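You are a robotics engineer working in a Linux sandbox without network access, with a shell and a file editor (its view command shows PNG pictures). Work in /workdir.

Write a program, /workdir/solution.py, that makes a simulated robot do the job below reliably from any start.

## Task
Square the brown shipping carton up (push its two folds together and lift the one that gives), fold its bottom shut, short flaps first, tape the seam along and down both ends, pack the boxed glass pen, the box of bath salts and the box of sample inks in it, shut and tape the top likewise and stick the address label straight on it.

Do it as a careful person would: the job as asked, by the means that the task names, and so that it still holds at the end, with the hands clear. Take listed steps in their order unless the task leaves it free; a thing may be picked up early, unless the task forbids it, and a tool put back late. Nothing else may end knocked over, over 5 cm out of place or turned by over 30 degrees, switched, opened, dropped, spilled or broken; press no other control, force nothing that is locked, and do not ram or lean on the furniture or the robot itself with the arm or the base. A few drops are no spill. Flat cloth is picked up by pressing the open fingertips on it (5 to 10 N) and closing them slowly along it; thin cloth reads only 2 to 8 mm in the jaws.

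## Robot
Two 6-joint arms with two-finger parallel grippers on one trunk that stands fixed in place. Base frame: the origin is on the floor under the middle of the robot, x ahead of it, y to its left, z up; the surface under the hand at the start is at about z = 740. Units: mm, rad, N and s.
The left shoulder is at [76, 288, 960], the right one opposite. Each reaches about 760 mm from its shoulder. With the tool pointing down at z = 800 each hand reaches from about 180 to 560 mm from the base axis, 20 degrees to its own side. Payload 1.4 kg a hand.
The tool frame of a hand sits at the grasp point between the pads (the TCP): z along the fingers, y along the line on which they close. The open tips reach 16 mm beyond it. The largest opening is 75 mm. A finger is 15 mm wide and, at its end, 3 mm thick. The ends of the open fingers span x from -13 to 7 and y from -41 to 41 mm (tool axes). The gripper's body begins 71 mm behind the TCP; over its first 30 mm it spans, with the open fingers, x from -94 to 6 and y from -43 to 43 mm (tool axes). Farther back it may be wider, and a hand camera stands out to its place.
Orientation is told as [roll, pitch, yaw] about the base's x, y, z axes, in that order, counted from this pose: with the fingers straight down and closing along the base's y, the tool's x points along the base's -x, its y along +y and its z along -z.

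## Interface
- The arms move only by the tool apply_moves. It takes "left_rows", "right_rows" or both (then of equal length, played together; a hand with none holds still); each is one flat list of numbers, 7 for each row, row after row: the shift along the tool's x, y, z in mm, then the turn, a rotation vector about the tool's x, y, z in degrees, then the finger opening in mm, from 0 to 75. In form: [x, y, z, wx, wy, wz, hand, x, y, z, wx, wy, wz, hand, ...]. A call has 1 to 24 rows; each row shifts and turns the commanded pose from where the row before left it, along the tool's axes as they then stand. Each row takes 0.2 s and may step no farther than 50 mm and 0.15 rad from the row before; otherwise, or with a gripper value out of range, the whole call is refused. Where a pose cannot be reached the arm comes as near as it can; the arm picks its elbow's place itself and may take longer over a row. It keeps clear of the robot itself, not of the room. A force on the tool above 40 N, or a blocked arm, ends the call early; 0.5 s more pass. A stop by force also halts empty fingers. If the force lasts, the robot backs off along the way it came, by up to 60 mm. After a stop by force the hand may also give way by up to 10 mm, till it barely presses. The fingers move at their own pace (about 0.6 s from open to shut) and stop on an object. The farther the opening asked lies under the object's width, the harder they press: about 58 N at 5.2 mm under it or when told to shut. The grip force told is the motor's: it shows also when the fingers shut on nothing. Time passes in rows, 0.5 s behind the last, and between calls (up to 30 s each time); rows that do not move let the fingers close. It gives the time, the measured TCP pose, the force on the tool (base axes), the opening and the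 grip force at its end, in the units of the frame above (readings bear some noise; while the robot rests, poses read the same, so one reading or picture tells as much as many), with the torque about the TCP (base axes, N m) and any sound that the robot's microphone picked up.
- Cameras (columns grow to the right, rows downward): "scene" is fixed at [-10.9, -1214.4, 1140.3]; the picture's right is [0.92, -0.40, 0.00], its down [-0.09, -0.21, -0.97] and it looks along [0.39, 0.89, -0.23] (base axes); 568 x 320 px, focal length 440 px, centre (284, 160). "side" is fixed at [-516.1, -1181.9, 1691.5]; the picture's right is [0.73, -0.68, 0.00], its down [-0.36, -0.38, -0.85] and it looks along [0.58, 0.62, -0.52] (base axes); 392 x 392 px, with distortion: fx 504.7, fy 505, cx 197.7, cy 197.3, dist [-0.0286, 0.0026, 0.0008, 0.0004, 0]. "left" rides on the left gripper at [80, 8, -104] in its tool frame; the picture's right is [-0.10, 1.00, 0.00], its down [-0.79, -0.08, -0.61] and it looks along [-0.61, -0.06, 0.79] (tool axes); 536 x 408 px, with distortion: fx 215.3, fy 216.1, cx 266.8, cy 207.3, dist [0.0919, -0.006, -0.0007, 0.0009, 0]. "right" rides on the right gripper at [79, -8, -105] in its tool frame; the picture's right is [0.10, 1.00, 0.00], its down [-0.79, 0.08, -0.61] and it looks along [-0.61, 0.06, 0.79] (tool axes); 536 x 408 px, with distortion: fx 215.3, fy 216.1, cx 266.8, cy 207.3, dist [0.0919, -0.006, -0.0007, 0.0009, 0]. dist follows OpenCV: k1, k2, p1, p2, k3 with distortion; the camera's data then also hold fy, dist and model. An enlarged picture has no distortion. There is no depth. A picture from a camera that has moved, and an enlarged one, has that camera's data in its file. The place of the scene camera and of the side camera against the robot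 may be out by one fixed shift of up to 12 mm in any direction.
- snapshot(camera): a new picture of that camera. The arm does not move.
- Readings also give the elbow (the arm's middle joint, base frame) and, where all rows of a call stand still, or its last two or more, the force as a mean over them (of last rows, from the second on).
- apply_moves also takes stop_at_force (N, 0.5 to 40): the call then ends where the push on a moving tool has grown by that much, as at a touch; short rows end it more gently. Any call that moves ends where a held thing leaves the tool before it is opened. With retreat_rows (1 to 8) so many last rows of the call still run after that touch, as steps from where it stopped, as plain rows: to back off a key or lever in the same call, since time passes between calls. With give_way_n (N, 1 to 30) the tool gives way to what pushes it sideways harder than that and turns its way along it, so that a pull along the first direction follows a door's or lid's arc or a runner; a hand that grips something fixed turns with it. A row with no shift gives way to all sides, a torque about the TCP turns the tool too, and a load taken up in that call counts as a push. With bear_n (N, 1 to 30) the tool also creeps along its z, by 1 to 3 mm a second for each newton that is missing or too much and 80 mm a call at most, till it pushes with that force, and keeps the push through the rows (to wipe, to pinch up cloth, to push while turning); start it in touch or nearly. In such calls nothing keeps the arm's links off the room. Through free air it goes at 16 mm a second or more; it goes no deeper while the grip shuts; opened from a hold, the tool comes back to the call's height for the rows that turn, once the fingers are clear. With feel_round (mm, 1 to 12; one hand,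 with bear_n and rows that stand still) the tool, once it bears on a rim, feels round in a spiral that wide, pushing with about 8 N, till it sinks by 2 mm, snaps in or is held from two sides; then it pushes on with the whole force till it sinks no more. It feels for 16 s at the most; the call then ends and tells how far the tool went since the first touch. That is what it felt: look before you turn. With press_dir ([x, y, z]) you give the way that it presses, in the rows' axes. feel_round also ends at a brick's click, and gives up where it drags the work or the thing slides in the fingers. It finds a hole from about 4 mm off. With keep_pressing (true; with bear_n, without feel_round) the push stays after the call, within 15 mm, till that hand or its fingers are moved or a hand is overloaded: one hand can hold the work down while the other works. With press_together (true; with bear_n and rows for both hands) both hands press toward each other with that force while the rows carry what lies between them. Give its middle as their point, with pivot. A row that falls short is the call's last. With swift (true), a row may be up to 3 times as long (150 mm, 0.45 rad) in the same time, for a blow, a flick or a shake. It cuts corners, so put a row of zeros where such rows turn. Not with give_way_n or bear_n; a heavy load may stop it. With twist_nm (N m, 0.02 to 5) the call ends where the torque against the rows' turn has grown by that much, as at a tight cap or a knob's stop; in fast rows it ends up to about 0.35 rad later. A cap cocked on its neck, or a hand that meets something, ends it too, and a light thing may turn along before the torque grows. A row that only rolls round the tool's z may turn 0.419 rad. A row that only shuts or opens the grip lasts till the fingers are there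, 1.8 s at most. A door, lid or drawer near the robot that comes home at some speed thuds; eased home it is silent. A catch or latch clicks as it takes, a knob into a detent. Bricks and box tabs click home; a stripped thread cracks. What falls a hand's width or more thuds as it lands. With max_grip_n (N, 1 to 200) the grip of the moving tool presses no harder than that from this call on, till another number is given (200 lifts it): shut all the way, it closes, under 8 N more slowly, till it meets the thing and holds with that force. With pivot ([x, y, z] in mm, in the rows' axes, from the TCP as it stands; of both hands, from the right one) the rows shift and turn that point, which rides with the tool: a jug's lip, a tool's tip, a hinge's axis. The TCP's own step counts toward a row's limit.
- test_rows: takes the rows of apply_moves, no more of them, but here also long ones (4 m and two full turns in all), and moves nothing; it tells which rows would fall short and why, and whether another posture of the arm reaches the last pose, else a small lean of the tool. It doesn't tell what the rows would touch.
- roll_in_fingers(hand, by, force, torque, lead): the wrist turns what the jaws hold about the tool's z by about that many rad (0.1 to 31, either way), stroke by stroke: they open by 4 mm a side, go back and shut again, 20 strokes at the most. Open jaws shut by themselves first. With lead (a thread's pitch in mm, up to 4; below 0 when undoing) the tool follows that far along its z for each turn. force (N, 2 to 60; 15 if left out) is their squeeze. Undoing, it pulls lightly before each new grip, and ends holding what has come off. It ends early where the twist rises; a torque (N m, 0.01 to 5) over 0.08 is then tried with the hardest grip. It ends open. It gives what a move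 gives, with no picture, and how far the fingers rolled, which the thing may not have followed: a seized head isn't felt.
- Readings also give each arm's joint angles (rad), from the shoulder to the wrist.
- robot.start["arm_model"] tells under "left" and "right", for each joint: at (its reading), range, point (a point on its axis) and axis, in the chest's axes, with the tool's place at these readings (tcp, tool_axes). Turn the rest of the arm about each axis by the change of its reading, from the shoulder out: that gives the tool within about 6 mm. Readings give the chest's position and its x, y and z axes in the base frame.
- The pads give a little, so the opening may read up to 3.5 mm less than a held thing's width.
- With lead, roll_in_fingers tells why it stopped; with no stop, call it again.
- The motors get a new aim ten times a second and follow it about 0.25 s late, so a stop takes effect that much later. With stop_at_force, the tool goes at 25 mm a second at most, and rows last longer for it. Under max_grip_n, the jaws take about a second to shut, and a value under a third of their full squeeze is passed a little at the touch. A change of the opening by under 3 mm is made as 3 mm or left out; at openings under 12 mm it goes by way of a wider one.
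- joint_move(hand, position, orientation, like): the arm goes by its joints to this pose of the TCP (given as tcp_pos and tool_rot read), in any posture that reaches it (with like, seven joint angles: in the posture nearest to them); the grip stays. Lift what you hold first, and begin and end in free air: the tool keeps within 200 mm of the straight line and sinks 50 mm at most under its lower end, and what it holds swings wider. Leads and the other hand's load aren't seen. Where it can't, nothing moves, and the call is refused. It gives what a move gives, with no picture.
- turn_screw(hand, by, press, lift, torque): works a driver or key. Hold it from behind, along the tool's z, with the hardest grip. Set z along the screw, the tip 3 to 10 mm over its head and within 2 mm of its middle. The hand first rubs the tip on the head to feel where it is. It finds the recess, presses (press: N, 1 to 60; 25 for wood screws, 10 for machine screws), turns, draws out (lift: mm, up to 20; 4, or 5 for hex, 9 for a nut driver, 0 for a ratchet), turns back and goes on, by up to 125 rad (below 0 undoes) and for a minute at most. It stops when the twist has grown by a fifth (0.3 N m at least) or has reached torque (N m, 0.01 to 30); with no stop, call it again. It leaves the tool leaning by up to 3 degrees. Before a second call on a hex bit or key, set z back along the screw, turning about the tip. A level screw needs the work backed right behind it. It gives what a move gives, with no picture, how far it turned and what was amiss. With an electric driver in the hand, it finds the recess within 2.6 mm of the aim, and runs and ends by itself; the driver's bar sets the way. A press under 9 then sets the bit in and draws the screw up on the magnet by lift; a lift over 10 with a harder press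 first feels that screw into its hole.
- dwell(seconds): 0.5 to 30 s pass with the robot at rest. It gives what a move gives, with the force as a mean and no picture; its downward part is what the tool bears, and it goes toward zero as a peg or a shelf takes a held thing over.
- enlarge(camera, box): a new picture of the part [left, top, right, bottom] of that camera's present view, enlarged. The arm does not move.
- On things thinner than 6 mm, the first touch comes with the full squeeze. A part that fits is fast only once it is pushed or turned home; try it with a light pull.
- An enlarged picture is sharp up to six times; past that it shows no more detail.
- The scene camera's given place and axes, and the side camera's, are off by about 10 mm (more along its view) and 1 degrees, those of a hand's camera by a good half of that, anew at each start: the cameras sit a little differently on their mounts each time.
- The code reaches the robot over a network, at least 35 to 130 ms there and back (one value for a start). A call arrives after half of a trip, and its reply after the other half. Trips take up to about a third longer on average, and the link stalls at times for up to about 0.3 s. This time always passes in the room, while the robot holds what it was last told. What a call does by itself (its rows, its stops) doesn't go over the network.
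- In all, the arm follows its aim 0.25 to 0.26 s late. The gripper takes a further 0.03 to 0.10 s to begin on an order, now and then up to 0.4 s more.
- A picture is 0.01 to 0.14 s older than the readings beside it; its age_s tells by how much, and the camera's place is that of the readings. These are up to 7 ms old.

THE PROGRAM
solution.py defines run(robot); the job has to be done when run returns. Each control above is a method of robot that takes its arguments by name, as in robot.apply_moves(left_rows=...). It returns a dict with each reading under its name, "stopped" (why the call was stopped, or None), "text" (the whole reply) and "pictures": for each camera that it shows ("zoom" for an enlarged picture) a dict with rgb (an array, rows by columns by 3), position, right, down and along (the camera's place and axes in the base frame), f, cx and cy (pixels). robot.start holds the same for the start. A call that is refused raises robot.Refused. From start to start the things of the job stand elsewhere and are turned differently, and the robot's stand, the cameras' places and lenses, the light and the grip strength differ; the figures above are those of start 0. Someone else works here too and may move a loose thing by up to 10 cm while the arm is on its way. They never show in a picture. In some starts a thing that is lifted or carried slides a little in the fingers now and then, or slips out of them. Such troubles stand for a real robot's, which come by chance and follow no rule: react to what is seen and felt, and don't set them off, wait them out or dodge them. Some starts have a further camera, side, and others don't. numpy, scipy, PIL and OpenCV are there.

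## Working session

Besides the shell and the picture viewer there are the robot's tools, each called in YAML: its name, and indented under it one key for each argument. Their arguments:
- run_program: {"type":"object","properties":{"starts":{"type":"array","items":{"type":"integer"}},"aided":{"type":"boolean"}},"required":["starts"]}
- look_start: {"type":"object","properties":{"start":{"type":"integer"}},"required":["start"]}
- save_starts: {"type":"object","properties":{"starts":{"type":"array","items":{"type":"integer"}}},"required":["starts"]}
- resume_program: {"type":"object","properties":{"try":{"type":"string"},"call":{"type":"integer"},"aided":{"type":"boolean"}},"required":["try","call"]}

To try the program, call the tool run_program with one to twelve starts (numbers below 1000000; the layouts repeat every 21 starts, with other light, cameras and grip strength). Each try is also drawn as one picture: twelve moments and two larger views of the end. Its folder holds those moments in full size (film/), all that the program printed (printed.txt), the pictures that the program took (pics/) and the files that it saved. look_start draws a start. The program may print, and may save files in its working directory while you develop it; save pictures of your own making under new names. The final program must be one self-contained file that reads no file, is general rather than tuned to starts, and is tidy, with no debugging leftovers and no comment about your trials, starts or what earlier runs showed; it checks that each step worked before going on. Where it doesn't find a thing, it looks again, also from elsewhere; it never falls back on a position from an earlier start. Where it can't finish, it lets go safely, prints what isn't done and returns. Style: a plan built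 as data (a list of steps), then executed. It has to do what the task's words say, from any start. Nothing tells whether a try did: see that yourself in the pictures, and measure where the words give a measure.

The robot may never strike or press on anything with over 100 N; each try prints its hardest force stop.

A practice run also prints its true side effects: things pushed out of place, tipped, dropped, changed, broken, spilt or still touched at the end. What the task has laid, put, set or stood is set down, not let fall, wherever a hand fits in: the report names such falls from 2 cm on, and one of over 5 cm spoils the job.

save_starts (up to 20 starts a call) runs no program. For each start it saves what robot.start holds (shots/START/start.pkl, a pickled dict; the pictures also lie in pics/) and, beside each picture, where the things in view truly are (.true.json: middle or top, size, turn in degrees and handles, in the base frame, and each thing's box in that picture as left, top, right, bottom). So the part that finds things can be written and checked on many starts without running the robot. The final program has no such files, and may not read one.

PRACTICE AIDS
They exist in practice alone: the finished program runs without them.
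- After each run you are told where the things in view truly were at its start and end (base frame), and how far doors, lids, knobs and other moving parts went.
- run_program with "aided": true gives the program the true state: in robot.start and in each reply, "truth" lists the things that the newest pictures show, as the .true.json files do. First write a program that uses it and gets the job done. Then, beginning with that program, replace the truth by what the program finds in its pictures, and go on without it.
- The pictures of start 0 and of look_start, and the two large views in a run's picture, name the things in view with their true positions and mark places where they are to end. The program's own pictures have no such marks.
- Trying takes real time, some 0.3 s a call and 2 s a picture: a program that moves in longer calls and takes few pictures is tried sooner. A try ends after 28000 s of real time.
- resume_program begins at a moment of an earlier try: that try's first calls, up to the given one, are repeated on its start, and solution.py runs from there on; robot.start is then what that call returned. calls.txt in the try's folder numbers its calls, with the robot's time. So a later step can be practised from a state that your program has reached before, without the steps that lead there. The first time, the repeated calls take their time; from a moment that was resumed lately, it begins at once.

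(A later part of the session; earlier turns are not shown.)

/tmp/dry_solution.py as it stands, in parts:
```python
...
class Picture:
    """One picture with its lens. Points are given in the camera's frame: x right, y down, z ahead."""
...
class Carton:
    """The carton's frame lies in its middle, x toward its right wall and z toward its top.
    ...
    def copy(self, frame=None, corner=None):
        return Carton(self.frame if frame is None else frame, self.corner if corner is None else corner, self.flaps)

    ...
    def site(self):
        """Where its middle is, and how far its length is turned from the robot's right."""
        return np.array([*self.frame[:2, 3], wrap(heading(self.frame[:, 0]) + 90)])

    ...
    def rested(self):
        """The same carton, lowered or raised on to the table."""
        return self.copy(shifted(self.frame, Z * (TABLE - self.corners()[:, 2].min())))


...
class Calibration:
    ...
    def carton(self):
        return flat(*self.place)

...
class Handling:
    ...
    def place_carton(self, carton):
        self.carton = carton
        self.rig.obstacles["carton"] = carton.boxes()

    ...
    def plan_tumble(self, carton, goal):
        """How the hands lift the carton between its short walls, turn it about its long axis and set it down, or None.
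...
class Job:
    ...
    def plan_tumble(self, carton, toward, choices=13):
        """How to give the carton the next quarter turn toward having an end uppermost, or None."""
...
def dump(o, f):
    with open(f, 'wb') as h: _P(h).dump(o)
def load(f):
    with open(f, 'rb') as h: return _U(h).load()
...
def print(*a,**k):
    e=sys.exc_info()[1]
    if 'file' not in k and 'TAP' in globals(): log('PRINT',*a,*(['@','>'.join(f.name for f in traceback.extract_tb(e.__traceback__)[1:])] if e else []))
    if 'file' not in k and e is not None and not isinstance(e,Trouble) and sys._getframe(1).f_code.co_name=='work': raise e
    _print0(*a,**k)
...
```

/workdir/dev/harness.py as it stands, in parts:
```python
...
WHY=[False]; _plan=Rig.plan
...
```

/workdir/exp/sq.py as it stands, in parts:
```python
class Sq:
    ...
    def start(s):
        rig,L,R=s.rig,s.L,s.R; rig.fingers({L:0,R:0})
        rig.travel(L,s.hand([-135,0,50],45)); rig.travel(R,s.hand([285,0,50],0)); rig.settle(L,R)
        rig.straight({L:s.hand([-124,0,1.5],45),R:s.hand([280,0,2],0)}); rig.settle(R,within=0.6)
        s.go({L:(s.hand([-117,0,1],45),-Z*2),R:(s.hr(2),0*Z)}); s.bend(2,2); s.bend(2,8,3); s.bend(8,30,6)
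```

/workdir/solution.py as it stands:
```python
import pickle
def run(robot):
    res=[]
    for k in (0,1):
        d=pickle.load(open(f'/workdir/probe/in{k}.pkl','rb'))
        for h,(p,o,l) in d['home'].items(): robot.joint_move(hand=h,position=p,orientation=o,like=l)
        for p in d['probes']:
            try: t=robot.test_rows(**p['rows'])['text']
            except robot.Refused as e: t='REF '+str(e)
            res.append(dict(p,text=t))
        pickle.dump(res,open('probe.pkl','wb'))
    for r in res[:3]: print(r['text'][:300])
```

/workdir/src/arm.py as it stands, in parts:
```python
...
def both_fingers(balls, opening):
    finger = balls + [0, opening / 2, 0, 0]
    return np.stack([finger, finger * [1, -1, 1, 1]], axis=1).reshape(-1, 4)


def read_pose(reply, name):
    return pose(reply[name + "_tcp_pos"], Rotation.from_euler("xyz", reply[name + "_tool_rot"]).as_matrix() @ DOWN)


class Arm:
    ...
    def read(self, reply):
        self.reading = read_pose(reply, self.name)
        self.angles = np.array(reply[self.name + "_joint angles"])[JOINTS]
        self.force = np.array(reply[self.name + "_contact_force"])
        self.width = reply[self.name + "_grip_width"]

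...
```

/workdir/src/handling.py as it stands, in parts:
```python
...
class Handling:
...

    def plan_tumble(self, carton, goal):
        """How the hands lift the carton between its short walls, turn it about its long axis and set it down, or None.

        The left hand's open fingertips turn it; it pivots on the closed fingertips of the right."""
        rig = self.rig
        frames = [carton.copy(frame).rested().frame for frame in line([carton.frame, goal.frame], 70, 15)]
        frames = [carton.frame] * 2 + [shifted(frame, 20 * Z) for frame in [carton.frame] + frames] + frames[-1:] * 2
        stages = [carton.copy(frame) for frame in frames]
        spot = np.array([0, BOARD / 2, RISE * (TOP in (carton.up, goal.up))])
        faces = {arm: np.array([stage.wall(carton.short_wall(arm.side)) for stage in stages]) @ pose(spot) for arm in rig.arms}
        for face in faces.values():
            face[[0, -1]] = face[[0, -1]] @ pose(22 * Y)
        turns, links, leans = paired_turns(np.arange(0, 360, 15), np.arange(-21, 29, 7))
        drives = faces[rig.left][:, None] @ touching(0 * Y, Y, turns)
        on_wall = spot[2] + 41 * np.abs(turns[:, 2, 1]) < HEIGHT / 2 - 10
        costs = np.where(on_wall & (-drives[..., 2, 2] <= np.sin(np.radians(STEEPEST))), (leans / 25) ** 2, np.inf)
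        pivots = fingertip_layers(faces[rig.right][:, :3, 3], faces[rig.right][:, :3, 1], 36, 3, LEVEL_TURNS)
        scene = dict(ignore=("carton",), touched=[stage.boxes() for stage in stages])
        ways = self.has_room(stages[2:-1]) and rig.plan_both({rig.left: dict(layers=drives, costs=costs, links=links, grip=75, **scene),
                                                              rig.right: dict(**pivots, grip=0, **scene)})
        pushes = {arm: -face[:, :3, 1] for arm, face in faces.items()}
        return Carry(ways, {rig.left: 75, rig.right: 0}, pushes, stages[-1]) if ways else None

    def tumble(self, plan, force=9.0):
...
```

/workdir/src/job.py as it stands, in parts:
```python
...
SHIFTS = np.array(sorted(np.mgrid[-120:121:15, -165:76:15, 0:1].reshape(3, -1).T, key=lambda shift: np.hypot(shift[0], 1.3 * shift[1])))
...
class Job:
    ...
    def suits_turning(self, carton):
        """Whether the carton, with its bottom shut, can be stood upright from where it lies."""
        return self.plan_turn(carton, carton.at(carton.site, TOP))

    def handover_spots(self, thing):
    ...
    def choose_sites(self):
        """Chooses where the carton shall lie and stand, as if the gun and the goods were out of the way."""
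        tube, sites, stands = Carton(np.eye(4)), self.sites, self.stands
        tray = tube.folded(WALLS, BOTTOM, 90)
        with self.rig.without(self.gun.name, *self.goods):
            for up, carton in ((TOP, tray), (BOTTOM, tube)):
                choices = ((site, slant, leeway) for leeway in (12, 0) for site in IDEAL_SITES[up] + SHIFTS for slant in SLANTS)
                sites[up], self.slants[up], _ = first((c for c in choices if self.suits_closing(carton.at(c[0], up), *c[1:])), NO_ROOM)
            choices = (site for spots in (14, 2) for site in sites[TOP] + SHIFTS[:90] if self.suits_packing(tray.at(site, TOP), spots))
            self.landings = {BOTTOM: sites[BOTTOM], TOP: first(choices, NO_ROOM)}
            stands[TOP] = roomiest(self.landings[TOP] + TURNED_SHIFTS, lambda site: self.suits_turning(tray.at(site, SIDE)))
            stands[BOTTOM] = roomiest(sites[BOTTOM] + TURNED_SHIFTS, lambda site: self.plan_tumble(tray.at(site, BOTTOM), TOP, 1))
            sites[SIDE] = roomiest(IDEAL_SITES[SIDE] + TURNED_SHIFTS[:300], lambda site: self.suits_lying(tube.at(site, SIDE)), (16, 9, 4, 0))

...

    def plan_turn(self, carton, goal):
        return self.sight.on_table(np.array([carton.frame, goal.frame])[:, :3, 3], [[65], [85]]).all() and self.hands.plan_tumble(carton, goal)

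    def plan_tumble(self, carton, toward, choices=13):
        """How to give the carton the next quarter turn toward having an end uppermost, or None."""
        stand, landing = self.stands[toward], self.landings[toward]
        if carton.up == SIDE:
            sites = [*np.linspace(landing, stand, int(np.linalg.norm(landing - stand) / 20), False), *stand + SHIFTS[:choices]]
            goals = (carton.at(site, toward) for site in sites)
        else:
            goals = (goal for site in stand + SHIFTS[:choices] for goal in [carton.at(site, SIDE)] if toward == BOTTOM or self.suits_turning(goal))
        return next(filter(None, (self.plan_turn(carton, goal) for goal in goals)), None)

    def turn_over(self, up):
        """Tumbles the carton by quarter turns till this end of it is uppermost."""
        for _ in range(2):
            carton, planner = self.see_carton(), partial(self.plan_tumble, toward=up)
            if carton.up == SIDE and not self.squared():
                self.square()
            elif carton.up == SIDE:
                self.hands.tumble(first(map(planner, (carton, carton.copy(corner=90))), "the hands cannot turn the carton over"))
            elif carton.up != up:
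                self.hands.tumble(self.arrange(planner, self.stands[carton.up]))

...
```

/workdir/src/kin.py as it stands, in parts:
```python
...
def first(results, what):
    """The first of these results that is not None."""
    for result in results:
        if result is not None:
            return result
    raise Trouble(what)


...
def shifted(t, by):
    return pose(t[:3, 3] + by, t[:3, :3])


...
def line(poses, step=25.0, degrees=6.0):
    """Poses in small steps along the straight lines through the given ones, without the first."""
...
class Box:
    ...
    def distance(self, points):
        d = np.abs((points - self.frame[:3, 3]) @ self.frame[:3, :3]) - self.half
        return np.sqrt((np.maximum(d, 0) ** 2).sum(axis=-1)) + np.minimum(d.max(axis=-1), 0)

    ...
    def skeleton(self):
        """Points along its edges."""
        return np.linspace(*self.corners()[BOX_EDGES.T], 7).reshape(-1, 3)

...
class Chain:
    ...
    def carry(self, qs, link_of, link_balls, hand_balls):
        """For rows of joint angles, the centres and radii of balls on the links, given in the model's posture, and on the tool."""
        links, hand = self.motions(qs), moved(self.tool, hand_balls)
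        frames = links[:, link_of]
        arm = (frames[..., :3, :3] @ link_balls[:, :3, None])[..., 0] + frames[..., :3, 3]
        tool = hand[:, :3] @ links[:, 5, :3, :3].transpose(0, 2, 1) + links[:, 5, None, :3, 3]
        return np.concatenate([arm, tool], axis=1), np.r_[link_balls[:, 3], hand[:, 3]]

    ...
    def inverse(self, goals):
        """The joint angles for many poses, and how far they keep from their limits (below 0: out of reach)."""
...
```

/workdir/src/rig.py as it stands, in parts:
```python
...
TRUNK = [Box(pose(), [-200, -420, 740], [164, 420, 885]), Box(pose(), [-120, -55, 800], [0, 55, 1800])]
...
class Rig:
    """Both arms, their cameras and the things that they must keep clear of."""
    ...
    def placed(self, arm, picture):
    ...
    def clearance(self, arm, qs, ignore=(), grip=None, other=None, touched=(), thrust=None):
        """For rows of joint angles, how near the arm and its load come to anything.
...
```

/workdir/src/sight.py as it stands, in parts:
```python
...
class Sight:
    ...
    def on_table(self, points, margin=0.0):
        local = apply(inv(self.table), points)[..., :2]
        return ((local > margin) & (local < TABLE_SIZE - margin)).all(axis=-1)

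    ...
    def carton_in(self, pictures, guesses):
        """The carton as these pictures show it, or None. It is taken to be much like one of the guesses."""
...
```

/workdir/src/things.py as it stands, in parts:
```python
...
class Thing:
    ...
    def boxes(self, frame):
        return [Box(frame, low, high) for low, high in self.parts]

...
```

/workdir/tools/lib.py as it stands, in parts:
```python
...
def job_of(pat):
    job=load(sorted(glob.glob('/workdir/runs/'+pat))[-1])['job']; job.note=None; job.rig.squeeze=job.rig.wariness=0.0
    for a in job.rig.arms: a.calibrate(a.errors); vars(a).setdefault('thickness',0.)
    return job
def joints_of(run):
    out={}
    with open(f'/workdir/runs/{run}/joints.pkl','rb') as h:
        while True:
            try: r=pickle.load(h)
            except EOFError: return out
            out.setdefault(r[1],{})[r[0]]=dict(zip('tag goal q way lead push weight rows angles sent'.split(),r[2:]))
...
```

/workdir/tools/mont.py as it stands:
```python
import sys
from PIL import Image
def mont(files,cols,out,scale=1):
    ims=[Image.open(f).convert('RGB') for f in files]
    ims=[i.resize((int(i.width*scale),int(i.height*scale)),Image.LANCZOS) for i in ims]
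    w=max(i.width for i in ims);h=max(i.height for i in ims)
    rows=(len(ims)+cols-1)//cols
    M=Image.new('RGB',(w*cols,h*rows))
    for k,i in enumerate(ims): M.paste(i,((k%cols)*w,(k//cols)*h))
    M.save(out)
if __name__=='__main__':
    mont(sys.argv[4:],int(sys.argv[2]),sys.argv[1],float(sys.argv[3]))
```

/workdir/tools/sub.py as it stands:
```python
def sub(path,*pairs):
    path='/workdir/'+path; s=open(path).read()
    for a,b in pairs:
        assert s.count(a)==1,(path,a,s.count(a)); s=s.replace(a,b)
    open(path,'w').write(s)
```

```bash
cd /workdir && P=runs/096_start80/pics; python3 tools/mont.py /tmp/m.png 4 0.6 $P/213_left.png $P/215_right.png $P/232_left.png $P/234_right.png $P/262_left.png $P/265_right.png $P/283_left.png $P/285_right.png $P/305_left.png $P/307_right.png runs/096_start80/film/09_426s.png runs/096_start80/film/10_528s.png
```

```text
(no output)
```

View /tmp/m.png

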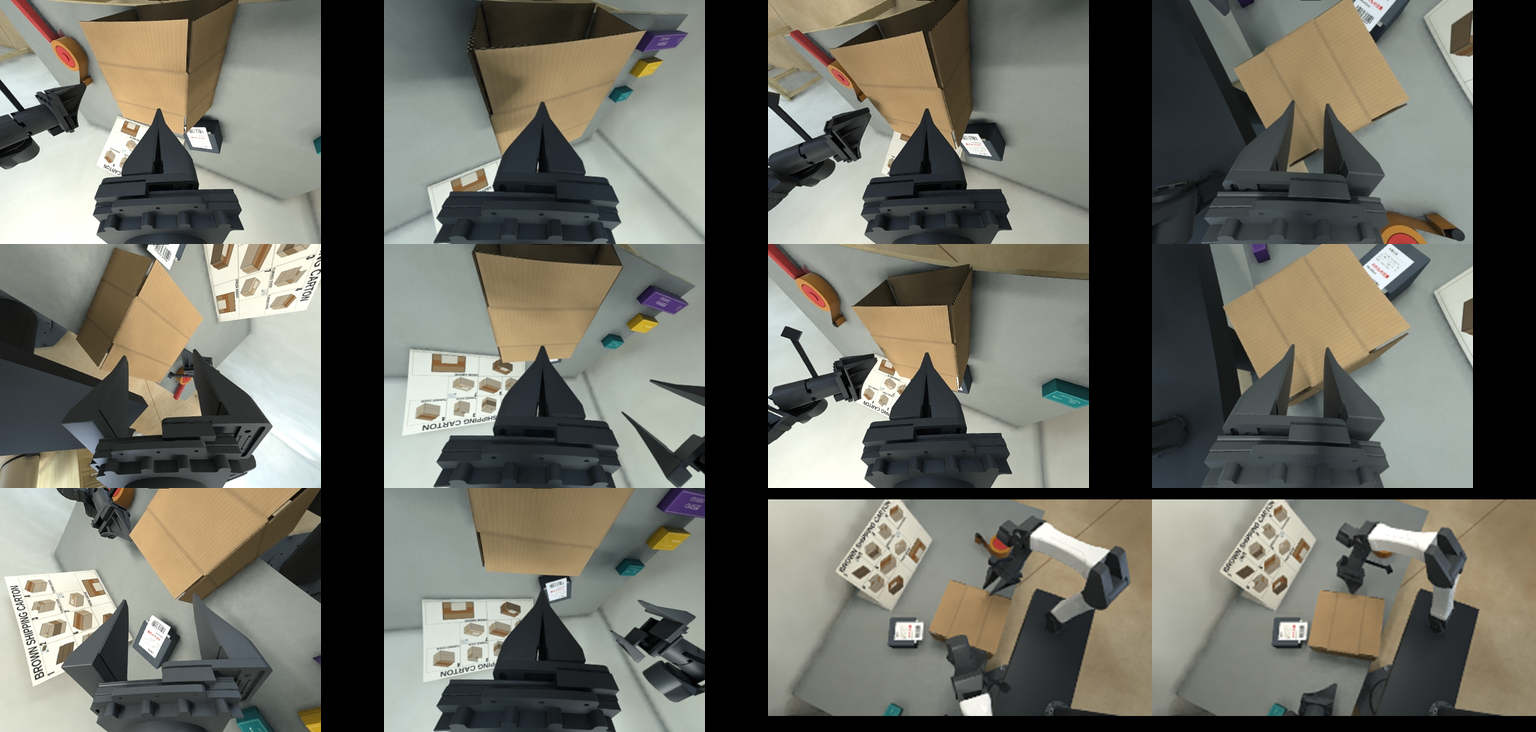

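```bash
cd /workdir && cat src/cam.py | sed -n 1,75p; sed -n '/^class Sight/,$p' src/sight.py; grep -n "def fit_carton" -A32 src/sight.py
```

```text
# ----------------------------------------------------------------------------------------------------------------------
# Pictures, and fitting models to them
# ----------------------------------------------------------------------------------------------------------------------

HUES = {"card": (54, 20, 0.32), "red": (2, 26, 0.6), "purple": (-62, 25, 0.55), "yellow": (79, 11, 0.8),
        "teal": (-176, 25, 0.6)}                                  # the tint's angle, its leeway and its strength


class Picture:
    """One picture with its lens. Points are given in the camera's frame: x right, y down, z ahead."""

    def __init__(self, data):
        self.rgb = np.asarray(data["rgb"], np.float32)
        self.height, self.width = self.rgb.shape[:2]
        self.focal = np.array([data["f"], data.get("fy", data["f"])])
        self.centre = np.array([data["cx"], data["cy"]]) - 0.5
        self.dist = np.array(data.get("dist", np.zeros(5)), float)
        self.read = pose(data["position"], axes(data["along"], data["right"]))
        self.frame, self.hidden, self.likes = self.read, np.zeros(self.rgb.shape[:2], bool), {}

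    def project(self, points):
        points = np.atleast_2d(points)
        xy = points[:, :2] / np.maximum(points[:, 2:], 1.0)
        xy *= np.minimum(1, 2.2 / np.maximum(np.linalg.norm(xy, axis=1, keepdims=True), 1e-9))
        x, y = xy.T
        k1, k2, p1, p2, k3 = self.dist
        r2 = x * x + y * y
        radial = 1 + r2 * (k1 + r2 * (k2 + r2 * k3))
        bent = np.column_stack([x * radial + 2 * p1 * x * y + p2 * (r2 + 2 * x * x),
                                y * radial + p1 * (r2 + 2 * y * y) + 2 * p2 * x * y])
        return bent * self.focal + self.centre

    def rays(self, pixels):
        matrix = np.array([[self.focal[0], 0, self.centre[0]], [0, self.focal[1], self.centre[1]], [0, 0, 1]])
        stop = (cv2.TERM_CRITERIA_COUNT, 20, 0)
        xy = cv2.undistortPointsIter(np.asarray(pixels, float).reshape(-1, 1, 2), matrix, self.dist, None, None, stop)
        return np.column_stack([xy.reshape(-1, 2), np.ones(len(xy))])

    def inside(self, pixels, border=2):
        return ((pixels >= border) & (pixels <= [self.width - 1 - border, self.height - 1 - border])).all(axis=-1)

    def pixels(self, points):
        """Where points of the base frame appear."""
        points = np.asarray(points, float)
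        return self.project(apply(inv(self.frame), points.reshape(-1, 3))).reshape(points.shape[:-1] + (2,))

    def on_plane(self, pixels, height):
        """The points of a level plane that these pixels show."""
        rays = self.rays(pixels) @ self.frame[:3, :3].T
        return self.frame[:3, 3] + rays * ((height - self.frame[2, 3]) / np.minimum(rays[:, 2], -1e-3))[:, None]

    def cover(self, own, balls):
        """Notes which pixels are hidden: by the camera's own hand, or by these balls."""
        v, u = np.mgrid[2:self.height + 2:4, 2:self.width + 2:4]
        rays, centres = unit(self.rays(np.column_stack([u.ravel(), v.ravel()]))), apply(inv(self.frame), balls[:, :3])
        behind = ((centres ** 2).sum(axis=1) - np.maximum(rays @ centres.T, 0) ** 2 < (balls[:, 3] + 5) ** 2).any(axis=1)
        self.hidden = own | np.kron(behind.reshape(u.shape), np.ones((4, 4), bool))[:self.height, :self.width]

    def clear(self, pixels):
        """Which pixels lie in the picture and are not hidden."""
        u, v = np.moveaxis(np.clip(pixels.round().astype(int), 0, [self.width - 1, self.height - 1]), -1, 0)
        return self.inside(pixels) & ~self.hidden[v, u]

    def shows(self, points):
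        """Which points of the base frame are in view."""
        return self.clear(self.pixels(points)) & ((points - self.frame[:3, 3]) @ self.frame[:3, 2] > 15)

    def find_grey(self):
        """The colour of the bare table, or None where too little of it is in view."""
        v, u = np.mgrid[2:self.height:5, 2:self.width:5].reshape(2, -1)
        x, y, _ = self.on_plane(np.column_stack([u, v]), TABLE).T
        colours = np.log(cv2.blur(self.rgb, (5, 5))[v, u] + 4)
        tints = -np.diff(colours, axis=1)
        bare = (x > 250) & (x < 750) & (np.abs(y + 150) < 650) & ~self.hidden[v, u] & (colours.mean(axis=1) > 4.2)
        bare &= (np.abs(tints[:, 0] - 0.02) < 0.13) & (np.abs(tints[:, 1] - 0.08) < 0.17)
class Sight:
    """Finds the things on the table, and the carton, with the hands' cameras."""

    def __init__(self, rig):
        self.rig, self.table = rig, None

    def on_table(self, points, margin=0.0):
        local = apply(inv(self.table), points)[..., :2]
        return ((local > margin) & (local < TABLE_SIZE - margin)).all(axis=-1)

    def place(self, thing, frame):
        thing.frame = frame
        self.rig.obstacles[thing.name] = thing.boxes(frame)

    def scan(self, hand, xs, ys):
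        """A picture of a part of the table."""
        points = np.array([[x, y, TABLE + 20] for x in np.linspace(*xs, 4) for y in np.linspace(*ys, 4)])
        return self.rig.watch(getattr(self.rig, hand), points, (280, 480), (45, 90))

    def spot(self, thing, pictures):
        """Searches pictures for a thing anywhere on the table. Gives its frame, or None."""
        found = [patch for picture in pictures for patch in patches(picture, thing.colour, TABLE + thing.size[2], self.rig.obstacles["room"])]
        tried = []
        for _, near in sorted(found, key=lambda patch: -patch[0]):
            if len(tried) < 5 and self.on_table(near, -30) and all(np.linalg.norm(near - place) > 50 for place in tried):
                tried.append(near)
                frame = found_near(thing, pictures, thing.lying(*near[:2], 0), max(0.35 * thing.size[0], 50), self.rig.besides(thing.name, "unseen"))
                if frame is not None:
                    return frame
        return None

    def search(self, thing, pictures=()):
        """Finds a thing in these pictures or else in new ones, first of the place where it was."""
        areas = AREAS * 2
        if thing.frame is not None:
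            x, y = thing.frame[:2, 3]
            areas = [("left" if y > -100 else "right", (x - 130, x + 130), (y - 130, y + 130))] * 2 + AREAS
        frame = self.spot(thing, pictures)
        if frame is None:
            frame = first((self.spot(thing, [self.scan(*area)]) for area in areas), f"the {thing.name} is not found")
        self.place(thing, frame)

    def relook(self, arm, thing):
        """Looks at a thing from where the hand is. Tells whether it lies where it was thought to."""
        before, pictures = thing.frame, [self.rig.look(arm)]
        frame = refined(thing, pictures, thing.lying(*before[:2, 3], heading(before[:, 0])), self.rig.besides(thing.name, "unseen"))
        if frame is None:
            self.search(thing, pictures)
        else:
            self.place(thing, frame)
        distance, angle = gap(before, thing.frame)
        return frame is not None and distance < 7 and angle < 5

    def inspect(self, arm, thing):
        """Looks at a thing from above."""
        self.rig.watch(arm, thing.marks(thing.frame)[0].corners(), (150, 230), (55, 85))
        self.relook(arm, thing)

    def grasp_of(self, arm, thing):
        """How the hand's camera sees it hold a thing, or None."""
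        picture, grasp = self.rig.look(arm), thing.grasp if thing.seen_grasp is None else thing.seen_grasp
        found = fit_grasp(picture, thing, grasp)
        if found is None and thing.seen_grasp is not None:
            frames = [picture.tool @ pose(r=rot(Y, angle)) @ inv(grasp) for angle in (0, -6, 6, -12, 12, -20, 20)]
            frame = sweep([picture], thing.colour, thing.marks, frames, 21, 3, picture.tool[:3, [0, 2]].T)
            found = fit_grasp(picture, thing, inv(frame) @ picture.tool)
        return found

    def carton_in(self, pictures, guesses):
        """The carton as these pictures show it, or None. It is taken to be much like one of the guesses."""
        others, best = self.rig.besides("carton"), (0.7, None)
        for reach, step, yaws in ((20, 5, range(-6, 7, 3)), (140, 14, range(-42, 43, 7))):
            for guess in guesses:
                frames = [guess.at(guess.site + [0, 0, yaw]).frame for yaw in yaws]
                frame = sweep(pictures, "card", lambda frame: guess.copy(frame).boxes(), frames, reach, step)
                carton, fit = fit_carton(pictures, guess.copy(frame), others)
                if fit.count > 60 and fit.share > best[0]:
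                    best = fit.share, carton
                if best[0] > 0.88:
                    break
            if best[1]:
                return best[1]
        return None

    def measure(self, guesses, flaps=()):
        """The carton, with the angles of these flaps, as a picture of each hand's camera shows it near the first guess; or None."""
        found = None
        for farther in (0, 50, 110):
            pictures = [self.rig.watch(arm, guesses[0].corners(), (290 + farther, 400 + farther), (40, 75)) for arm in self.rig.arms]
            carton = self.carton_in(pictures, guesses)
            if carton:
                found, sure = carton, {}
                for flap in flaps:
                    carton.flaps[flap], sure[flap] = flap_angle(pictures, carton, flap, guesses[0].flaps[flap])
                if all(sure.values()):
                    break
        return found

    def strays(self, guesses):
        """Searches one part of the table after another for a carton like the guesses, and gives the sites at which one shows."""
        for hand, xs, ys in AREAS:
            with self.rig.without(carton=[Box(self.table, [0, 0, 0], [*TABLE_SIZE, HEIGHT + FLAP])]):
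                pictures = [self.scan(hand, xs, ys)]
            frames = [guesses[0].at([np.mean(xs), np.mean(ys), yaw]).frame for yaw in range(-90, 90, 10)]
            site = guesses[0].copy(sweep(pictures, "card", lambda frame: guesses[0].copy(frame).boxes(), frames, 300, 20)).site
            carton = self.carton_in(pictures, [guess.at(site) for guess in guesses])
            if carton and self.on_table(carton.frame[:3, 3]):
                self.rig.obstacles["carton"] = carton.boxes()
                yield carton.site

    def find_carton(self, guesses, flaps):
        """Finds the carton where it is expected, or else anywhere on the table."""
        elsewhere = (self.measure([guess.at(site) for guess in guesses], flaps) for site in self.strays(guesses))
        return self.measure(guesses, flaps) or first(elsewhere, "the carton is not found")

    def taped(self, carton, lenient):
        """Whether tape, which is redder than the card, runs along the whole seam and down both ends."""
        seam = seam_of(carton)
        for arm in self.rig.arms:
            self.rig.park(self.rig.other(arm))
            end = -arm.side * (LENGTH / 2 + BOARD)
            stations = np.array([[x, 0, 0] for x in np.linspace(0, 0.92 * end, 6)] + [[end, 0, -z] for z in (12, 20, 28)])
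            points = apply(seam, stations + np.multiply.outer([-7, 7, -48, 48], Y)[:, None])
            bearing, seen = heading(seam[:3, 0] * end), np.zeros(len(stations), bool)
            for elevations, swing in (((25, 48), 45), ((45, 62), 35), ((15, 35), 65), ((30, 70), 70)):
                picture = self.rig.watch(arm, points[:, 2:].reshape(-1, 3), (190, 330), elevations, (bearing - swing, bearing + swing))
                redness = sample(cv2.blur(picture.tint[..., 0], (3, 3)), picture.pixels(points))
                seen |= picture.shows(points).all(axis=0) & (redness[:2].min(axis=0) > redness[2:].mean(axis=0) + 0.045)
                if seen.all():
                    break
            if seen.sum() < len(seen) - lenient:
                return False
        return True

    def inside(self, arm, thing, carton):
        """Whether a thing shows through the carton's opening."""
        picture, mouth = self.rig.look(arm), seam_of(carton)
        v, u = np.nonzero((picture.like(thing.colour) > 0.5) & ~picture.hidden)
        if len(u) < 150:
            return False
        places = apply(inv(mouth), picture.on_plane(np.column_stack([u, v]), thing.frame[2, 3] + thing.size[2] / 2))
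        return (np.abs(places[:, :2]) < [LENGTH / 2, WIDTH / 2]).all(axis=1).sum() > 150
115:def fit_carton(pictures, carton, others):
116-    """Lays the carton's outline on pictures, beginning with its uncreased flaps straight. Gives the carton and the fit."""
117-    carton = Carton(carton.frame, carton.corner, {flap: angle * (angle > 20) for flap, angle in carton.flaps.items()})
118-    loose = 4.0 if carton.corner > 8 else 0.1
119-    spread = [15, 15, 6, 2 * loose, *(loose if angle < 70 else 0.1 for angle in carton.flaps.values())]
120-    fit = fit_outline(pictures, "card", lambda x: varied(carton, x).boxes(), spread, others)
121-    return varied(carton, fit.x), fit
122-
123-
124-def flap_angle(pictures, carton, flap, expected):
125-    """The angle at which the free edges of a flap lie best on edges in the pictures, and whether they show well there."""
126-    angles, half = np.arange(-20, 111, 1.5), (WIDTH if flap[0] in SHORT_WALLS else LENGTH) / 2 - 3
127-    rim = [[x, 0, FLAP] for x in np.linspace(6 - half, half - 6, 14)] + [[x, 0, z] for x in (-half, half) for z in np.linspace(30, FLAP - 4, 7)]
128-    points, onward = np.array([[apply(carton.flap(*flap, angle), rim + step) for angle in angles] for step in (0 * Z, np.repeat([X, Z], 14, axis=0))])
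129-    others, scores = [box for name, box in carton.panels().items() if name != flap], 0
130-    for picture in pictures:
131-        eye, pixels = picture.frame[:3, 3], picture.pixels(points)
132-        shown = picture.shows(points) & ~np.any([box.entry(eye, points - eye) < 0.98 for box in others], axis=0)
133-        across = unit(picture.pixels(onward) - pixels)[..., None, ::-1] * [-1, 1]
134-        profiles = sample(cv2.GaussianBlur(picture.brightness, (0, 0), 0.7), pixels[..., None, :] + np.c_[-3:4] * across)
135-        scores += np.where(shown, np.minimum(np.abs(np.diff(profiles)).max(axis=-1) / 0.3, 1), 0.33).mean(axis=1) / len(pictures)
136-    best = (gaussian_filter1d(scores, 1) + 0.05 * np.exp(-((angles - expected) / 10) ** 2)).argmax()
137-    return angles[best], scores[best] > 0.42
138-
139-
140-class Sight:
141-    """Finds the things on the table, and the carton, with the hands' cameras."""
142-
143-    def __init__(self, rig):
144-        self.rig, self.table = rig, None
145-
146-    def on_table(self, points, margin=0.0):
147-        local = apply(inv(self.table), points)[..., :2]
```

```bash
cd /workdir && cat > /tmp/t.py <<'EOF'
exec(open('/workdir/tools/lib.py').read())
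job=job_of('097_start80/ck_*_s9.pkl'); rig=job.rig
def pic(run,name):
    d=json.load(open(f'/workdir/runs/{run}/pics/{name}.json')); d['rgb']=cv2.imread(f'/workdir/runs/{run}/pics/{name}.png')[...,::-1]
    p=Picture(d); a=getattr(rig,name.split('_')[1]); st=pickle.load(open(glob.glob('/workdir/shots/0/start.pkl')[0],'rb'))
    nominal=inv(read_pose(st,a.name))@Picture(st['pictures'][a.name]).read
    a.angles=a.motors.inverse(p.read@inv(nominal))[0][0]; a.way=np.zeros(6); a.width=0
    return rig.placed(a,p)
print(job.sites,job.stands,job.landings); print({k:[b.frame[:2,3].round().tolist() for b in v] for k,v in rig.obstacles.items() if k!='carton'}, job.sight.table[:2,3])
g=job.hands.carton
for names in (('213_left','215_right'),('232_left','234_right'),('262_left','265_right'),('283_left','285_right'),('305_left','307_right')):
    ps=[pic('096_start80',n) for n in names]
    c=job.sight.carton_in(ps,[g.copy(corner=k).rested() for k in (90,72,105)]); print(names,c and (c.site.round(1),round(c.corner,1),[round(v) for v in c.flaps.values()]))
    if c: pickle.dump(c,open(f'/tmp/c_{names[0][:3]}.pkl','wb'))
EOF
python3 /tmp/t.py; grep -n "table\|sites" runs/097_start80/log.txt | head -3; grep -n "table\|sites" runs/089_start59/log.txt | head -3
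```

```text
{1: array([ 435, -165,    3]), -1: array([ 430, -170,    3]), 0: array([ 350., -170.,    3.])} {1: array([ 375., -195.,   11.]), -1: array([ 400., -170.,   11.])} {-1: array([ 430, -170,    3]), 1: array([ 435, -165,    3])}
{'room': [[818.0, -181.0], [930.0, -183.0], [394.0, 590.0]], 'label': [[613.0, -57.0], [564.0, -78.0]], 'inks': [[457.0, 302.0]], 'pen': [[327.0, 275.0]], 'bath salts': [[571.0, 298.0]], 'tape gun': [[289.0, -704.0], [389.0, -629.0], [483.0, -636.0]]} [ 244. -945.]
('213_left', '215_right') (array([ 367.2, -202.9,    3.3]), np.float64(73.6), [0, -1, 0, 2, -1, 0, 0, 1])
('232_left', '234_right') (array([ 368.7, -206.9,    3. ]), np.float64(94.7), [0, -1, 0, 4, -2, -2, 1, 0])
('262_left', '265_right') (array([ 387.9, -177.5,   13.8]), np.float64(79.1), [1, 0, 3, 2, -2, -1, 1, 0])
('283_left', '285_right') (array([ 385.7, -169.9,   14. ]), np.float64(93.2), [1, 1, 1, 1, -3, -2, 3, 1])
('305_left', '307_right') (array([ 302.9, -187.8,   -0.6]), np.float64(89.4), [0, 0, 3, 0, -1, 0, 1, -1])
5:43 101s STEP 2 find the table and the things on it
12:52 116s   table [ 244. -945.] 0.0 board [ 818.4 -180.6]
16:52 116s   sites {1: [435, -165, 3], -1: [430, -170, 3], 0: [350.0, -170.0, 3.0]} {1: 40, -1: 40} {1: [375.0, -195.0, 11.0], -1: [400.0, -170.0, 11.0]} [ 435 -165    3]
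5:42 91s STEP 2 find the table and the things on it
12:52 113s   table [ 244. -945.] 0.0 board [ 812.1 -341. ]
16:52 113s   sites {1: [435, -150, 3], -1: [430, -170, 3], 0: [350.0, -200.0, 3.0]} {1: 40, -1: 40} {1: [345.0, -150.0, 3.0], -1: [400.0, -170.0, 11.0]} [ 435 -150    3]
```

```bash
cd /workdir && grep -n "WHY" -A12 dev/harness.py | head -60; cat > /tmp/t.py <<'EOF'
exec(open('/workdir/tools/lib.py').read())
job=job_of('089_start59/ck_*_s9.pkl'); rig=job.rig; hands=job.hands
print({k:[(b.frame[:3,3].round().tolist(),b.half.round().tolist()) for b in v] for k,v in rig.obstacles.items() if k in('label',)})
for n in ('232','283','305'):
    c=pickle.load(open(f'/tmp/c_{n}.pkl','rb')); hands.place_carton(c)
    for sq in (0,1.5,3,4.5,6):
        rig.squeeze=sq; p=job.plan_tumble(c,BOTTOM) or job.plan_tumble(c.copy(corner=90),BOTTOM)
        print(n,sq,p and (p.end.site.round(), [ (a.name, w.poses[:, :3,2].round(2).tolist()[1::3], rig.clearance(a,w.qs,ignore=('carton','arm'),grip=p.grips[a]).round().tolist()) for a,w in p.ways.items()]))
        if p: break
EOF
python3 /tmp/t.py
```

```text
98:WHY=[False]; _plan=Rig.plan
99-def _plan_why(self,arm,layers,costs=0.0,links=None,touched=None,others=None,room=5.0,**scene):
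100-    w=_plan(self,arm,layers,costs,links,touched,others,room,**scene)
101:    if w is None and WHY[0]:
102-        layers=np.asarray(layers); cs=np.broadcast_to(costs,layers.shape[:2]); out=[]
103-        for k,l in enumerate(layers):
104-            qs,sl=arm.chain.inverse(l); ok=(sl>0)&np.isfinite(cs[k])
105-            if not ok.any(): out.append(f'{k}:reach({np.degrees(sl[np.isfinite(cs[k])].max()):.0f})'); continue
106-            kw=dict(other=None if others is None else others[k],touched=touched[k] if touched else (),**scene); f=self.clearance(arm,qs[ok],**kw)
107-            if f.max()<room:
108-                q=qs[ok][f.argmax()]; names=[n for n in list(self.obstacles)+['table','arm'] if self.clearance(arm,q,**{**kw,'ignore':(*kw.get('ignore',()),n)})[0]>f.max()+1e-6]
109-                if self.clearance(arm,q,**{**kw,'touched':()})[0]>f.max()+1e-6: names.append('touched')
110-                out.append(f'{k}:{f.max():.0f}{names or "body"}')
111:        (print if WHY[0]=='print' else log)('  no plan',arm.name,len(layers),'layers:',' '.join(out) or 'no chain')
112-    return w
113-Rig.plan=_plan_why
114-
115-_call0=Rig.call; TRACE=[]
116-def _call_traced(self,name,**k):
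117-    t0=time.time(); r=_call0(self,name,**k)
118-    if 'TAP' in globals() and not globals().get('DRY'):
119-        fr=[f.name for f in traceback.extract_stack()[:-1] if f.filename.endswith('solution.py') and f.name not in('play','run','call')]
120-        with open('trace.txt','a') as h:
121-            print(TAP.n,f"{r.get('time',0):.0f}s +{time.time()-t0:.1f}",'>'.join(fr[-3:]),*[f"| {a.name[0]} {apply(a.tool,TIP).round().astype(int)} e{apply(a.tool,TIP)-apply(a.target,TIP)} {gap(a.tool,a.target)[1]:.1f}d L{np.degrees(np.abs(a.lead).max()):.1f} F{a.force.round().astype(int)} w{a.width:.0f}" for a in self.arms if a.name+'_rows' in k or k.get('camera')==a.name],r['stopped'] or '',file=h)
122-        with open('joints.pkl','ab') as h:
123-            for a in self.arms:
{'label': [([605.0, -53.0, 776.0], [60.0, 60.0, 38.0]), ([555.0, -75.0, 813.0], [29.0, 39.0, 2.0])]}
232 0 None
232 1.5 None
232 3 None
232 4.5 (array([ 430., -170.,    3.]), [('left', [[0.17, -0.96, -0.21], [0.06, -0.99, -0.12], [-0.02, -0.99, -0.1], [-0.05, -1.0, -0.06]], [13.0, 13.0, 33.0, 40.0, 59.0, 75.0, 87.0, 91.0, 88.0, 67.0, 53.0, 66.0]), ('right', [[0.46, 0.86, -0.22], [0.46, 0.86, -0.22], [0.46, 0.86, -0.22], [0.46, 0.86, -0.22]], [16.0, 23.0, 43.0, 70.0, 92.0, 104.0, 112.0, 117.0, 110.0, 96.0, 76.0, 76.0])])
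283 0 None
283 1.5 None
283 3 None
283 4.5 None
283 6 None
305 0 None
305 1.5 None
305 3 None
305 4.5 None
305 6 None
```

```bash
cd /workdir && cat > /tmp/ed.py <<'EOF'
exec(open('/workdir/tools/sub.py').read())
sub('src/handling.py',
('''    def plan_tumble(self, carton, goal):
        """How the hands lift the carton between its short walls, turn it about its long axis and set it down, or None.
''','''    def plan_tumble(self, carton, *goals):
        """How the hands lift the carton between its short walls, turn it about its long axis and set it down as the last goal, or None.
'''),
('''        rig = self.rig
        frames = [carton.copy(frame).rested().frame for frame in line([carton.frame, goal.frame], 70, 15)]
''','''        rig, goal = self.rig, goals[-1]
        frames = [carton.copy(frame).rested().frame for frame in line([stage.frame for stage in (carton, *goals)], 70, 15)]
'''))
sub('src/job.py',
('''    def plan_turn(self, carton, goal):
        return self.sight.on_table(np.array([carton.frame, goal.frame])[:, :3, 3], [[65], [85]]).all() and self.hands.plan_tumble(carton, goal)
''','''    def plan_turn(self, carton, *goals):
        return self.sight.on_table(goals[-1].frame[:3, 3], 85) and self.hands.plan_tumble(carton, *goals)
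'''),
('''        return self.plan_turn(carton, carton.at(carton.site, TOP))
''','''        return self.plan_turn(carton, carton.at(carton.site, TOP))
'''),
('''    def plan_tumble(self, carton, toward, choices=13):
        """How to give the carton the next quarter turn toward having an end uppermost, or None."""
''','''    def plan_tumble(self, carton, toward, choices=13, via=()):
        """How to give the carton the next quarter turn toward having an end uppermost, after carrying it over some sites; or None."""
'''),
('''        return next(filter(None, (self.plan_turn(carton, goal) for goal in goals)), None)
''','''        return next(filter(None, (self.plan_turn(carton, *map(carton.at, via), goal) for goal in goals)), None)
'''),
('''                self.hands.tumble(first(map(planner, (carton, carton.copy(corner=90))), "the hands cannot turn the carton over"))
''','''                vias = [(), *([site] for site in (self.sites[SIDE] if up == BOTTOM else self.stands[TOP]) + SHIFTS[:5])]
                plans = (planner(shape, via=via) for via in vias for shape in (carton, carton.copy(corner=90)))
                self.hands.tumble(first(plans, "the hands cannot turn the carton over"))
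'''))
EOF
python3 /tmp/ed.py; grep -n "plan_turn\|suits_turning" src/*.py
```

```text
src/job.py:127:    def suits_turning(self, carton):
src/job.py:129:        return self.plan_turn(carton, carton.at(carton.site, TOP))
src/job.py:154:            stands[TOP] = roomiest(self.landings[TOP] + TURNED_SHIFTS, lambda site: self.suits_turning(tray.at(site, SIDE)))
src/job.py:281:    def plan_turn(self, carton, *goals):
src/job.py:291:            goals = (goal for site in stand + SHIFTS[:choices] for goal in [carton.at(site, SIDE)] if toward == BOTTOM or self.suits_turning(goal))
src/job.py:292:        return next(filter(None, (self.plan_turn(carton, *map(carton.at, via), goal) for goal in goals)), None)
```

```bash
cd /workdir && cat > /tmp/ed.py <<'EOF'
exec(open('/workdir/tools/sub.py').read())
sub('src/job.py',
('''lambda site: self.plan_tumble(tray.at(site, BOTTOM), TOP, 1))
''','''lambda site: self.suits_tipping(tray.at(site, BOTTOM)))
'''),
('''    def suits_turning(self, carton):
''','''    def suits_tipping(self, carton):
        """Whether the carton, with its bottom shut and uppermost, can be laid on its side from where it stands."""
        return self.sight.on_table(carton.frame[:3, 3], 65) and self.plan_tumble(carton, TOP, 1)

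    def suits_turning(self, carton):
'''))
EOF
python3 /tmp/ed.py; cat > /tmp/t.py <<'EOF'
exec(open('/workdir/tools/lib.py').read())
def plan(job,c):
    for k,via in enumerate([(), *([site] for site in job.sites[SIDE] + SHIFTS[:5])]):
        if job.plan_tumble(c,BOTTOM,via=via): return k
    return '-'
run=sys.argv[1]
job=job_of(run+'/ck_*_s9.pkl'); rig=job.rig; hands=job.hands
if '59' in run:
  for n in ('232','283','305'):
    c=pickle.load(open(f'/tmp/c_{n}.pkl','rb')); hands.place_carton(c); t0=time.time(); print(n,plan(job,c),round(time.time()-t0))
print(run,job.sites[SIDE])
for dx in (-45,-30,-15,0,15,30):
    print(dx,[plan(job,Carton(np.eye(4),92.5).at(job.sites[SIDE]+[dx,dy,dw],SIDE)) for dy,dw in ((-30,0),(0,-8),(0,0),(0,8),(30,0))],flush=True)
EOF
(python3 /tmp/t.py 089_start59 > /tmp/a.txt & python3 /tmp/t.py 089_start57 > /tmp/b.txt; wait; cat /tmp/a.txt /tmp/b.txt)
```

```text
232 - 6
283 - 6
305 - 10
089_start59 [ 350. -200.    3.]
-45 ['-', '-', '-', '-', '-']
-30 ['-', '-', '-', '-', '-']
-15 ['-', '-', '-', '-', '-']
0 ['-', '-', '-', '-', '-']
15 ['-', '-', '-', '-', 0]
30 ['-', '-', '-', '-', 0]
089_start57 [ 320. -215.    3.]
-45 ['-', '-', '-', '-', '-']
-30 [5, '-', '-', '-', 0]
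-15 [0, '-', 0, 5, 0]
0 [0, 0, 0, 5, 0]
15 [0, 0, 0, 0, 0]
30 [0, 0, 0, 0, 0]
```

```bash
cd /workdir && cat > /tmp/t.py <<'EOF'
exec(open('/workdir/tools/lib.py').read())
job=job_of('089_start59/ck_*_s9.pkl'); rig=job.rig; hands=job.hands; WHY[0]='print'
for c in (hands.carton,Carton(np.eye(4),92.5).at(job.sites[SIDE],SIDE),Carton(np.eye(4),90).at(job.sites[SIDE],SIDE),pickle.load(open(f'/tmp/c_232.pkl','rb'))):
    print(c.site,c.corner,bool(job.plan_tumble(c,BOTTOM,3)))
    goal=c.at(job.stands[BOTTOM],BOTTOM); frames=[c.copy(f).rested().frame for f in line([c.frame,goal.frame],70,15)]
    for f in [c.frame]+frames:
        s=c.copy(shifted(f,20*Z)); o=np.vstack([b.skeleton() for b in s.boxes()]); P=np.vstack([o]+[o*[1,1,0]+Z*(TABLE+h) for h in (15,74)])
        print('  ',min((round(b.distance(P).min()),round(b.distance(o).min()),n) for n,bs in rig.obstacles.items() if n!='carton' for b in bs),end='')
    print()
print(job.stands,job.landings)
EOF
python3 /tmp/t.py; grep -n "STEP 9" -A8 runs/089_start59/log.txt | cut -c1-200; sed -n '/^class Label\b/,/^def/p' src/things.py; grep -n "class Label" -A22 src/things.py
```

```text
  no plan left 12 layers: no chain
[ 362.6 -208.7    4.9] 93.47198620433576 False
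   (39, 43, 'label')   (20, 45, 'label')   (7, 46, 'label')   (2, 46, 'label')   (4, 41, 'label')   (17, 21, 'label')   (35, 38, 'label')   (57, 59, 'label')
  no plan right 12 layers: no chain
  no plan right 12 layers: no chain
  no plan right 12 layers: no chain
  no plan right 12 layers: no chain
[ 350. -200.    3.] 92.5 False
   (46, 48, 'label')   (25, 49, 'label')   (12, 50, 'label')   (6, 49, 'label')   (8, 42, 'label')   (19, 23, 'label')   (37, 39, 'label')   (58, 59, 'label')
  no plan right 12 layers: no chain
  no plan right 12 layers: no chain
  no plan right 12 layers: no chain
  no plan right 12 layers: no chain
[ 350. -200.    3.] 90 False
   (47, 48, 'label')   (26, 49, 'label')   (13, 50, 'label')   (7, 50, 'label')   (8, 42, 'label')   (18, 23, 'label')   (36, 38, 'label')   (58, 58, 'label')
[ 368.7 -206.9    3. ] 94.74767754755065 False
   (30, 35, 'label')   (11, 38, 'label')   (-1, 40, 'label')   (-1, 42, 'label')   (-1, 37, 'label')   (12, 19, 'label')   (32, 35, 'label')   (55, 59, 'label')
{1: array([ 345., -150.,    3.]), -1: array([ 400., -170.,   11.])} {-1: array([ 430, -170,    3]), 1: array([ 435, -150,    3])}
73:208 407s STEP 9 stand the carton bottom up
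74-214 424s   . arrived l[-1.5  0.4 -1.4] r[ 0.  -0.5 -0.3] | [362.6, -207.7, 4.8] up-0.00 c92.6 [0,0,0,0] [0,0,0,0]
75-216 427s   . clamped l[-0.5 -2.4  1.9] r[-1.8  2.5  0.2] | [363.4, -209.6, 5.1] up-0.00 c89.8 [0,0,0,0] [0,0,0,0]
76-218 436s   . carried l[ 4.7 -2.6  9.6] r[-3.5  3.2  5.1] | [387.7, -169.7, 8.2] up-1.00 c84.5 [0,0,0,0] [0,0,0,0]
77-224 451s   seen [388.0, -170.3, 9.8] up-1.00 c84.7 [1,-1,1,2] [0,0,-1,2] cpu1
78-224 451s   true [386.9, -170.2, 9.7] up-1.00 c84.3 [0,0,0,0] [0,0,1,0] 
79-224 451s   end True cpu4
80-224 451s CHECKPOINT s10
81-224 451s STEP 10 fold the short flaps of the bottom
class Label(Thing):
    """The label on its feeder, with x pointing away from the end that juts out."""

    yaws = np.arange(-48, 49, 12)

    def __init__(self):
        super().__init__("label", "white", [[[-35, -60, -75], [85, 60, 0]], [[-58, -39, -3], [0, 39, 1]]], 0, 0, 200)

    def marks(self, frame):
        return [Box(frame, [-57, -38, -0.2], [57, 38, 0.2])]


def gun_grasp(toward_nose, lean, roll=0.0):
72:class Label(Thing):
73-    """The label on its feeder, with x pointing away from the end that juts out."""
74-
75-    yaws = np.arange(-48, 49, 12)
76-
77-    def __init__(self):
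78-        super().__init__("label", "white", [[[-35, -60, -75], [85, 60, 0]], [[-58, -39, -3], [0, 39, 1]]], 0, 0, 200)
79-
80-    def marks(self, frame):
81-        return [Box(frame, [-57, -38, -0.2], [57, 38, 0.2])]
82-
83-
84-def gun_grasp(toward_nose, lean, roll=0.0):
85-    """A grasp of the gun's handle from above, with the hand's camera toward its nose or away from it."""
86-    if toward_nose:
87-        return pose([-34, -17, -8], rot(Y, lean) @ axes(-Z, X))
88-    return pose([-50 - 0.7 * abs(lean - 30), -17, -7 + abs(roll) / 8], rot(X, -roll) @ rot(Y, -lean) @ DOWN)
89-
90-
91-def box_grasp(thing, flipped=False, lean=0.0, roll=0.0, off_centre=0.0, depth=15.0):
92-    """A grasp across a box from above, with the hand's camera toward its x or, flipped, away from it."""
93-    turned, height = rot(Z, 180 * flipped), max(thing.size[2] - depth, 22 + 0.5 * abs(roll))
94-    return pose(turned @ [off_centre, 0, height - thing.size[2] / 2], turned @ rot(X, roll) @ rot(Y, lean) @ axes(-Z, X))
```

```bash
cd /workdir && cat > probe/check3.py <<'EOF'
exec(open('/workdir/tools/lib.py').read())
for run in ('089_start59','089_start57','089_start44','089_start61','097_start65','097_start82','097_start103','086_start40','085_start36','085_start19'):
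    job=job_of(run+'/ck_*_s10.pkl'); J=joints_of(run); o=[]
    for a in job.rig.arms:
        ns=sorted(J[a.name]); S=np.array([J[a.name][n]['sent'] for n in ns]); q=a.motors.inverse(S)[0]
        c,r=a.motors.carry(q,GUARD_LINK_OF,a.guard_balls,np.vstack([GUARD_PALM,both_fingers(GUARD_FINGER,0)])); d=TRUNK[0].distance(c[:,4:])-r[4:]
        o+=[(round(d[k].min()),a.name[0],ns[k],int(d[k].argmin())+4) for k in np.argsort(d.min(1))[:3]]
    print(run,sorted(o)[:4])
job=job_of('089_start59/ck_*_s9.pkl'); rig=job.rig; c=Carton(np.eye(4),90).at(job.sites[SIDE],SIDE)
_cl=Rig.clearance
import types
for label,keep in (('hand only',14),('no plate',99)):
    def cb(self,qs,grip=None,_f=Arm.commanded_balls,keep=keep):
        c,r=_f(self,qs,grip)
        if sys._getframe(1).f_lineno==LINE: r=r.copy(); r[:keep]=-100
        return c,r
    LINE=[k+1 for k,l in enumerate(open('/workdir/src/rig.py')) if 'guarded, sizes' in l][0]
    old=Arm.commanded_balls; Arm.commanded_balls=cb; print(label,bool(job.plan_tumble(c,BOTTOM,3))); Arm.commanded_balls=old
EOF
python3 probe/check3.py
```

```text
089_start59 [(31, 'l', 212, 10), (32, 'l', 211, 10), (32, 'l', 213, 10), (47, 'r', 526, 25)]
089_start57 [(4, 'l', 479, 10), (4, 'l', 480, 10), (4, 'l', 481, 10), (9, 'r', 512, 13)]
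089_start44 [(12, 'l', 442, 10), (15, 'l', 198, 10), (17, 'l', 440, 10), (33, 'r', 804, 18)]
089_start61 [(-2, 'l', 878, 10), (-2, 'l', 879, 10), (0, 'l', 882, 10), (8, 'r', 497, 11)]
097_start65 [(-2, 'r', 504, 11), (4, 'r', 499, 13), (4, 'r', 500, 13), (21, 'l', 504, 13)]
097_start82 [(3, 'r', 466, 13), (7, 'l', 182, 10), (7, 'l', 183, 10), (8, 'r', 465, 13)]
097_start103 [(4, 'l', 180, 10), (8, 'l', 183, 10), (8, 'l', 185, 10), (9, 'r', 546, 15)]
086_start40 [(-4, 'l', 204, 10), (-4, 'l', 892, 10), (-4, 'l', 893, 10), (14, 'r', 487, 13)]
085_start36 [(5, 'l', 491, 10), (5, 'l', 492, 10), (5, 'l', 493, 10), (12, 'r', 491, 15)]
085_start19 [(14, 'r', 630, 13), (15, 'r', 626, 13), (15, 'r', 627, 13), (22, 'l', 634, 13)]
hand only False
no plate False
```

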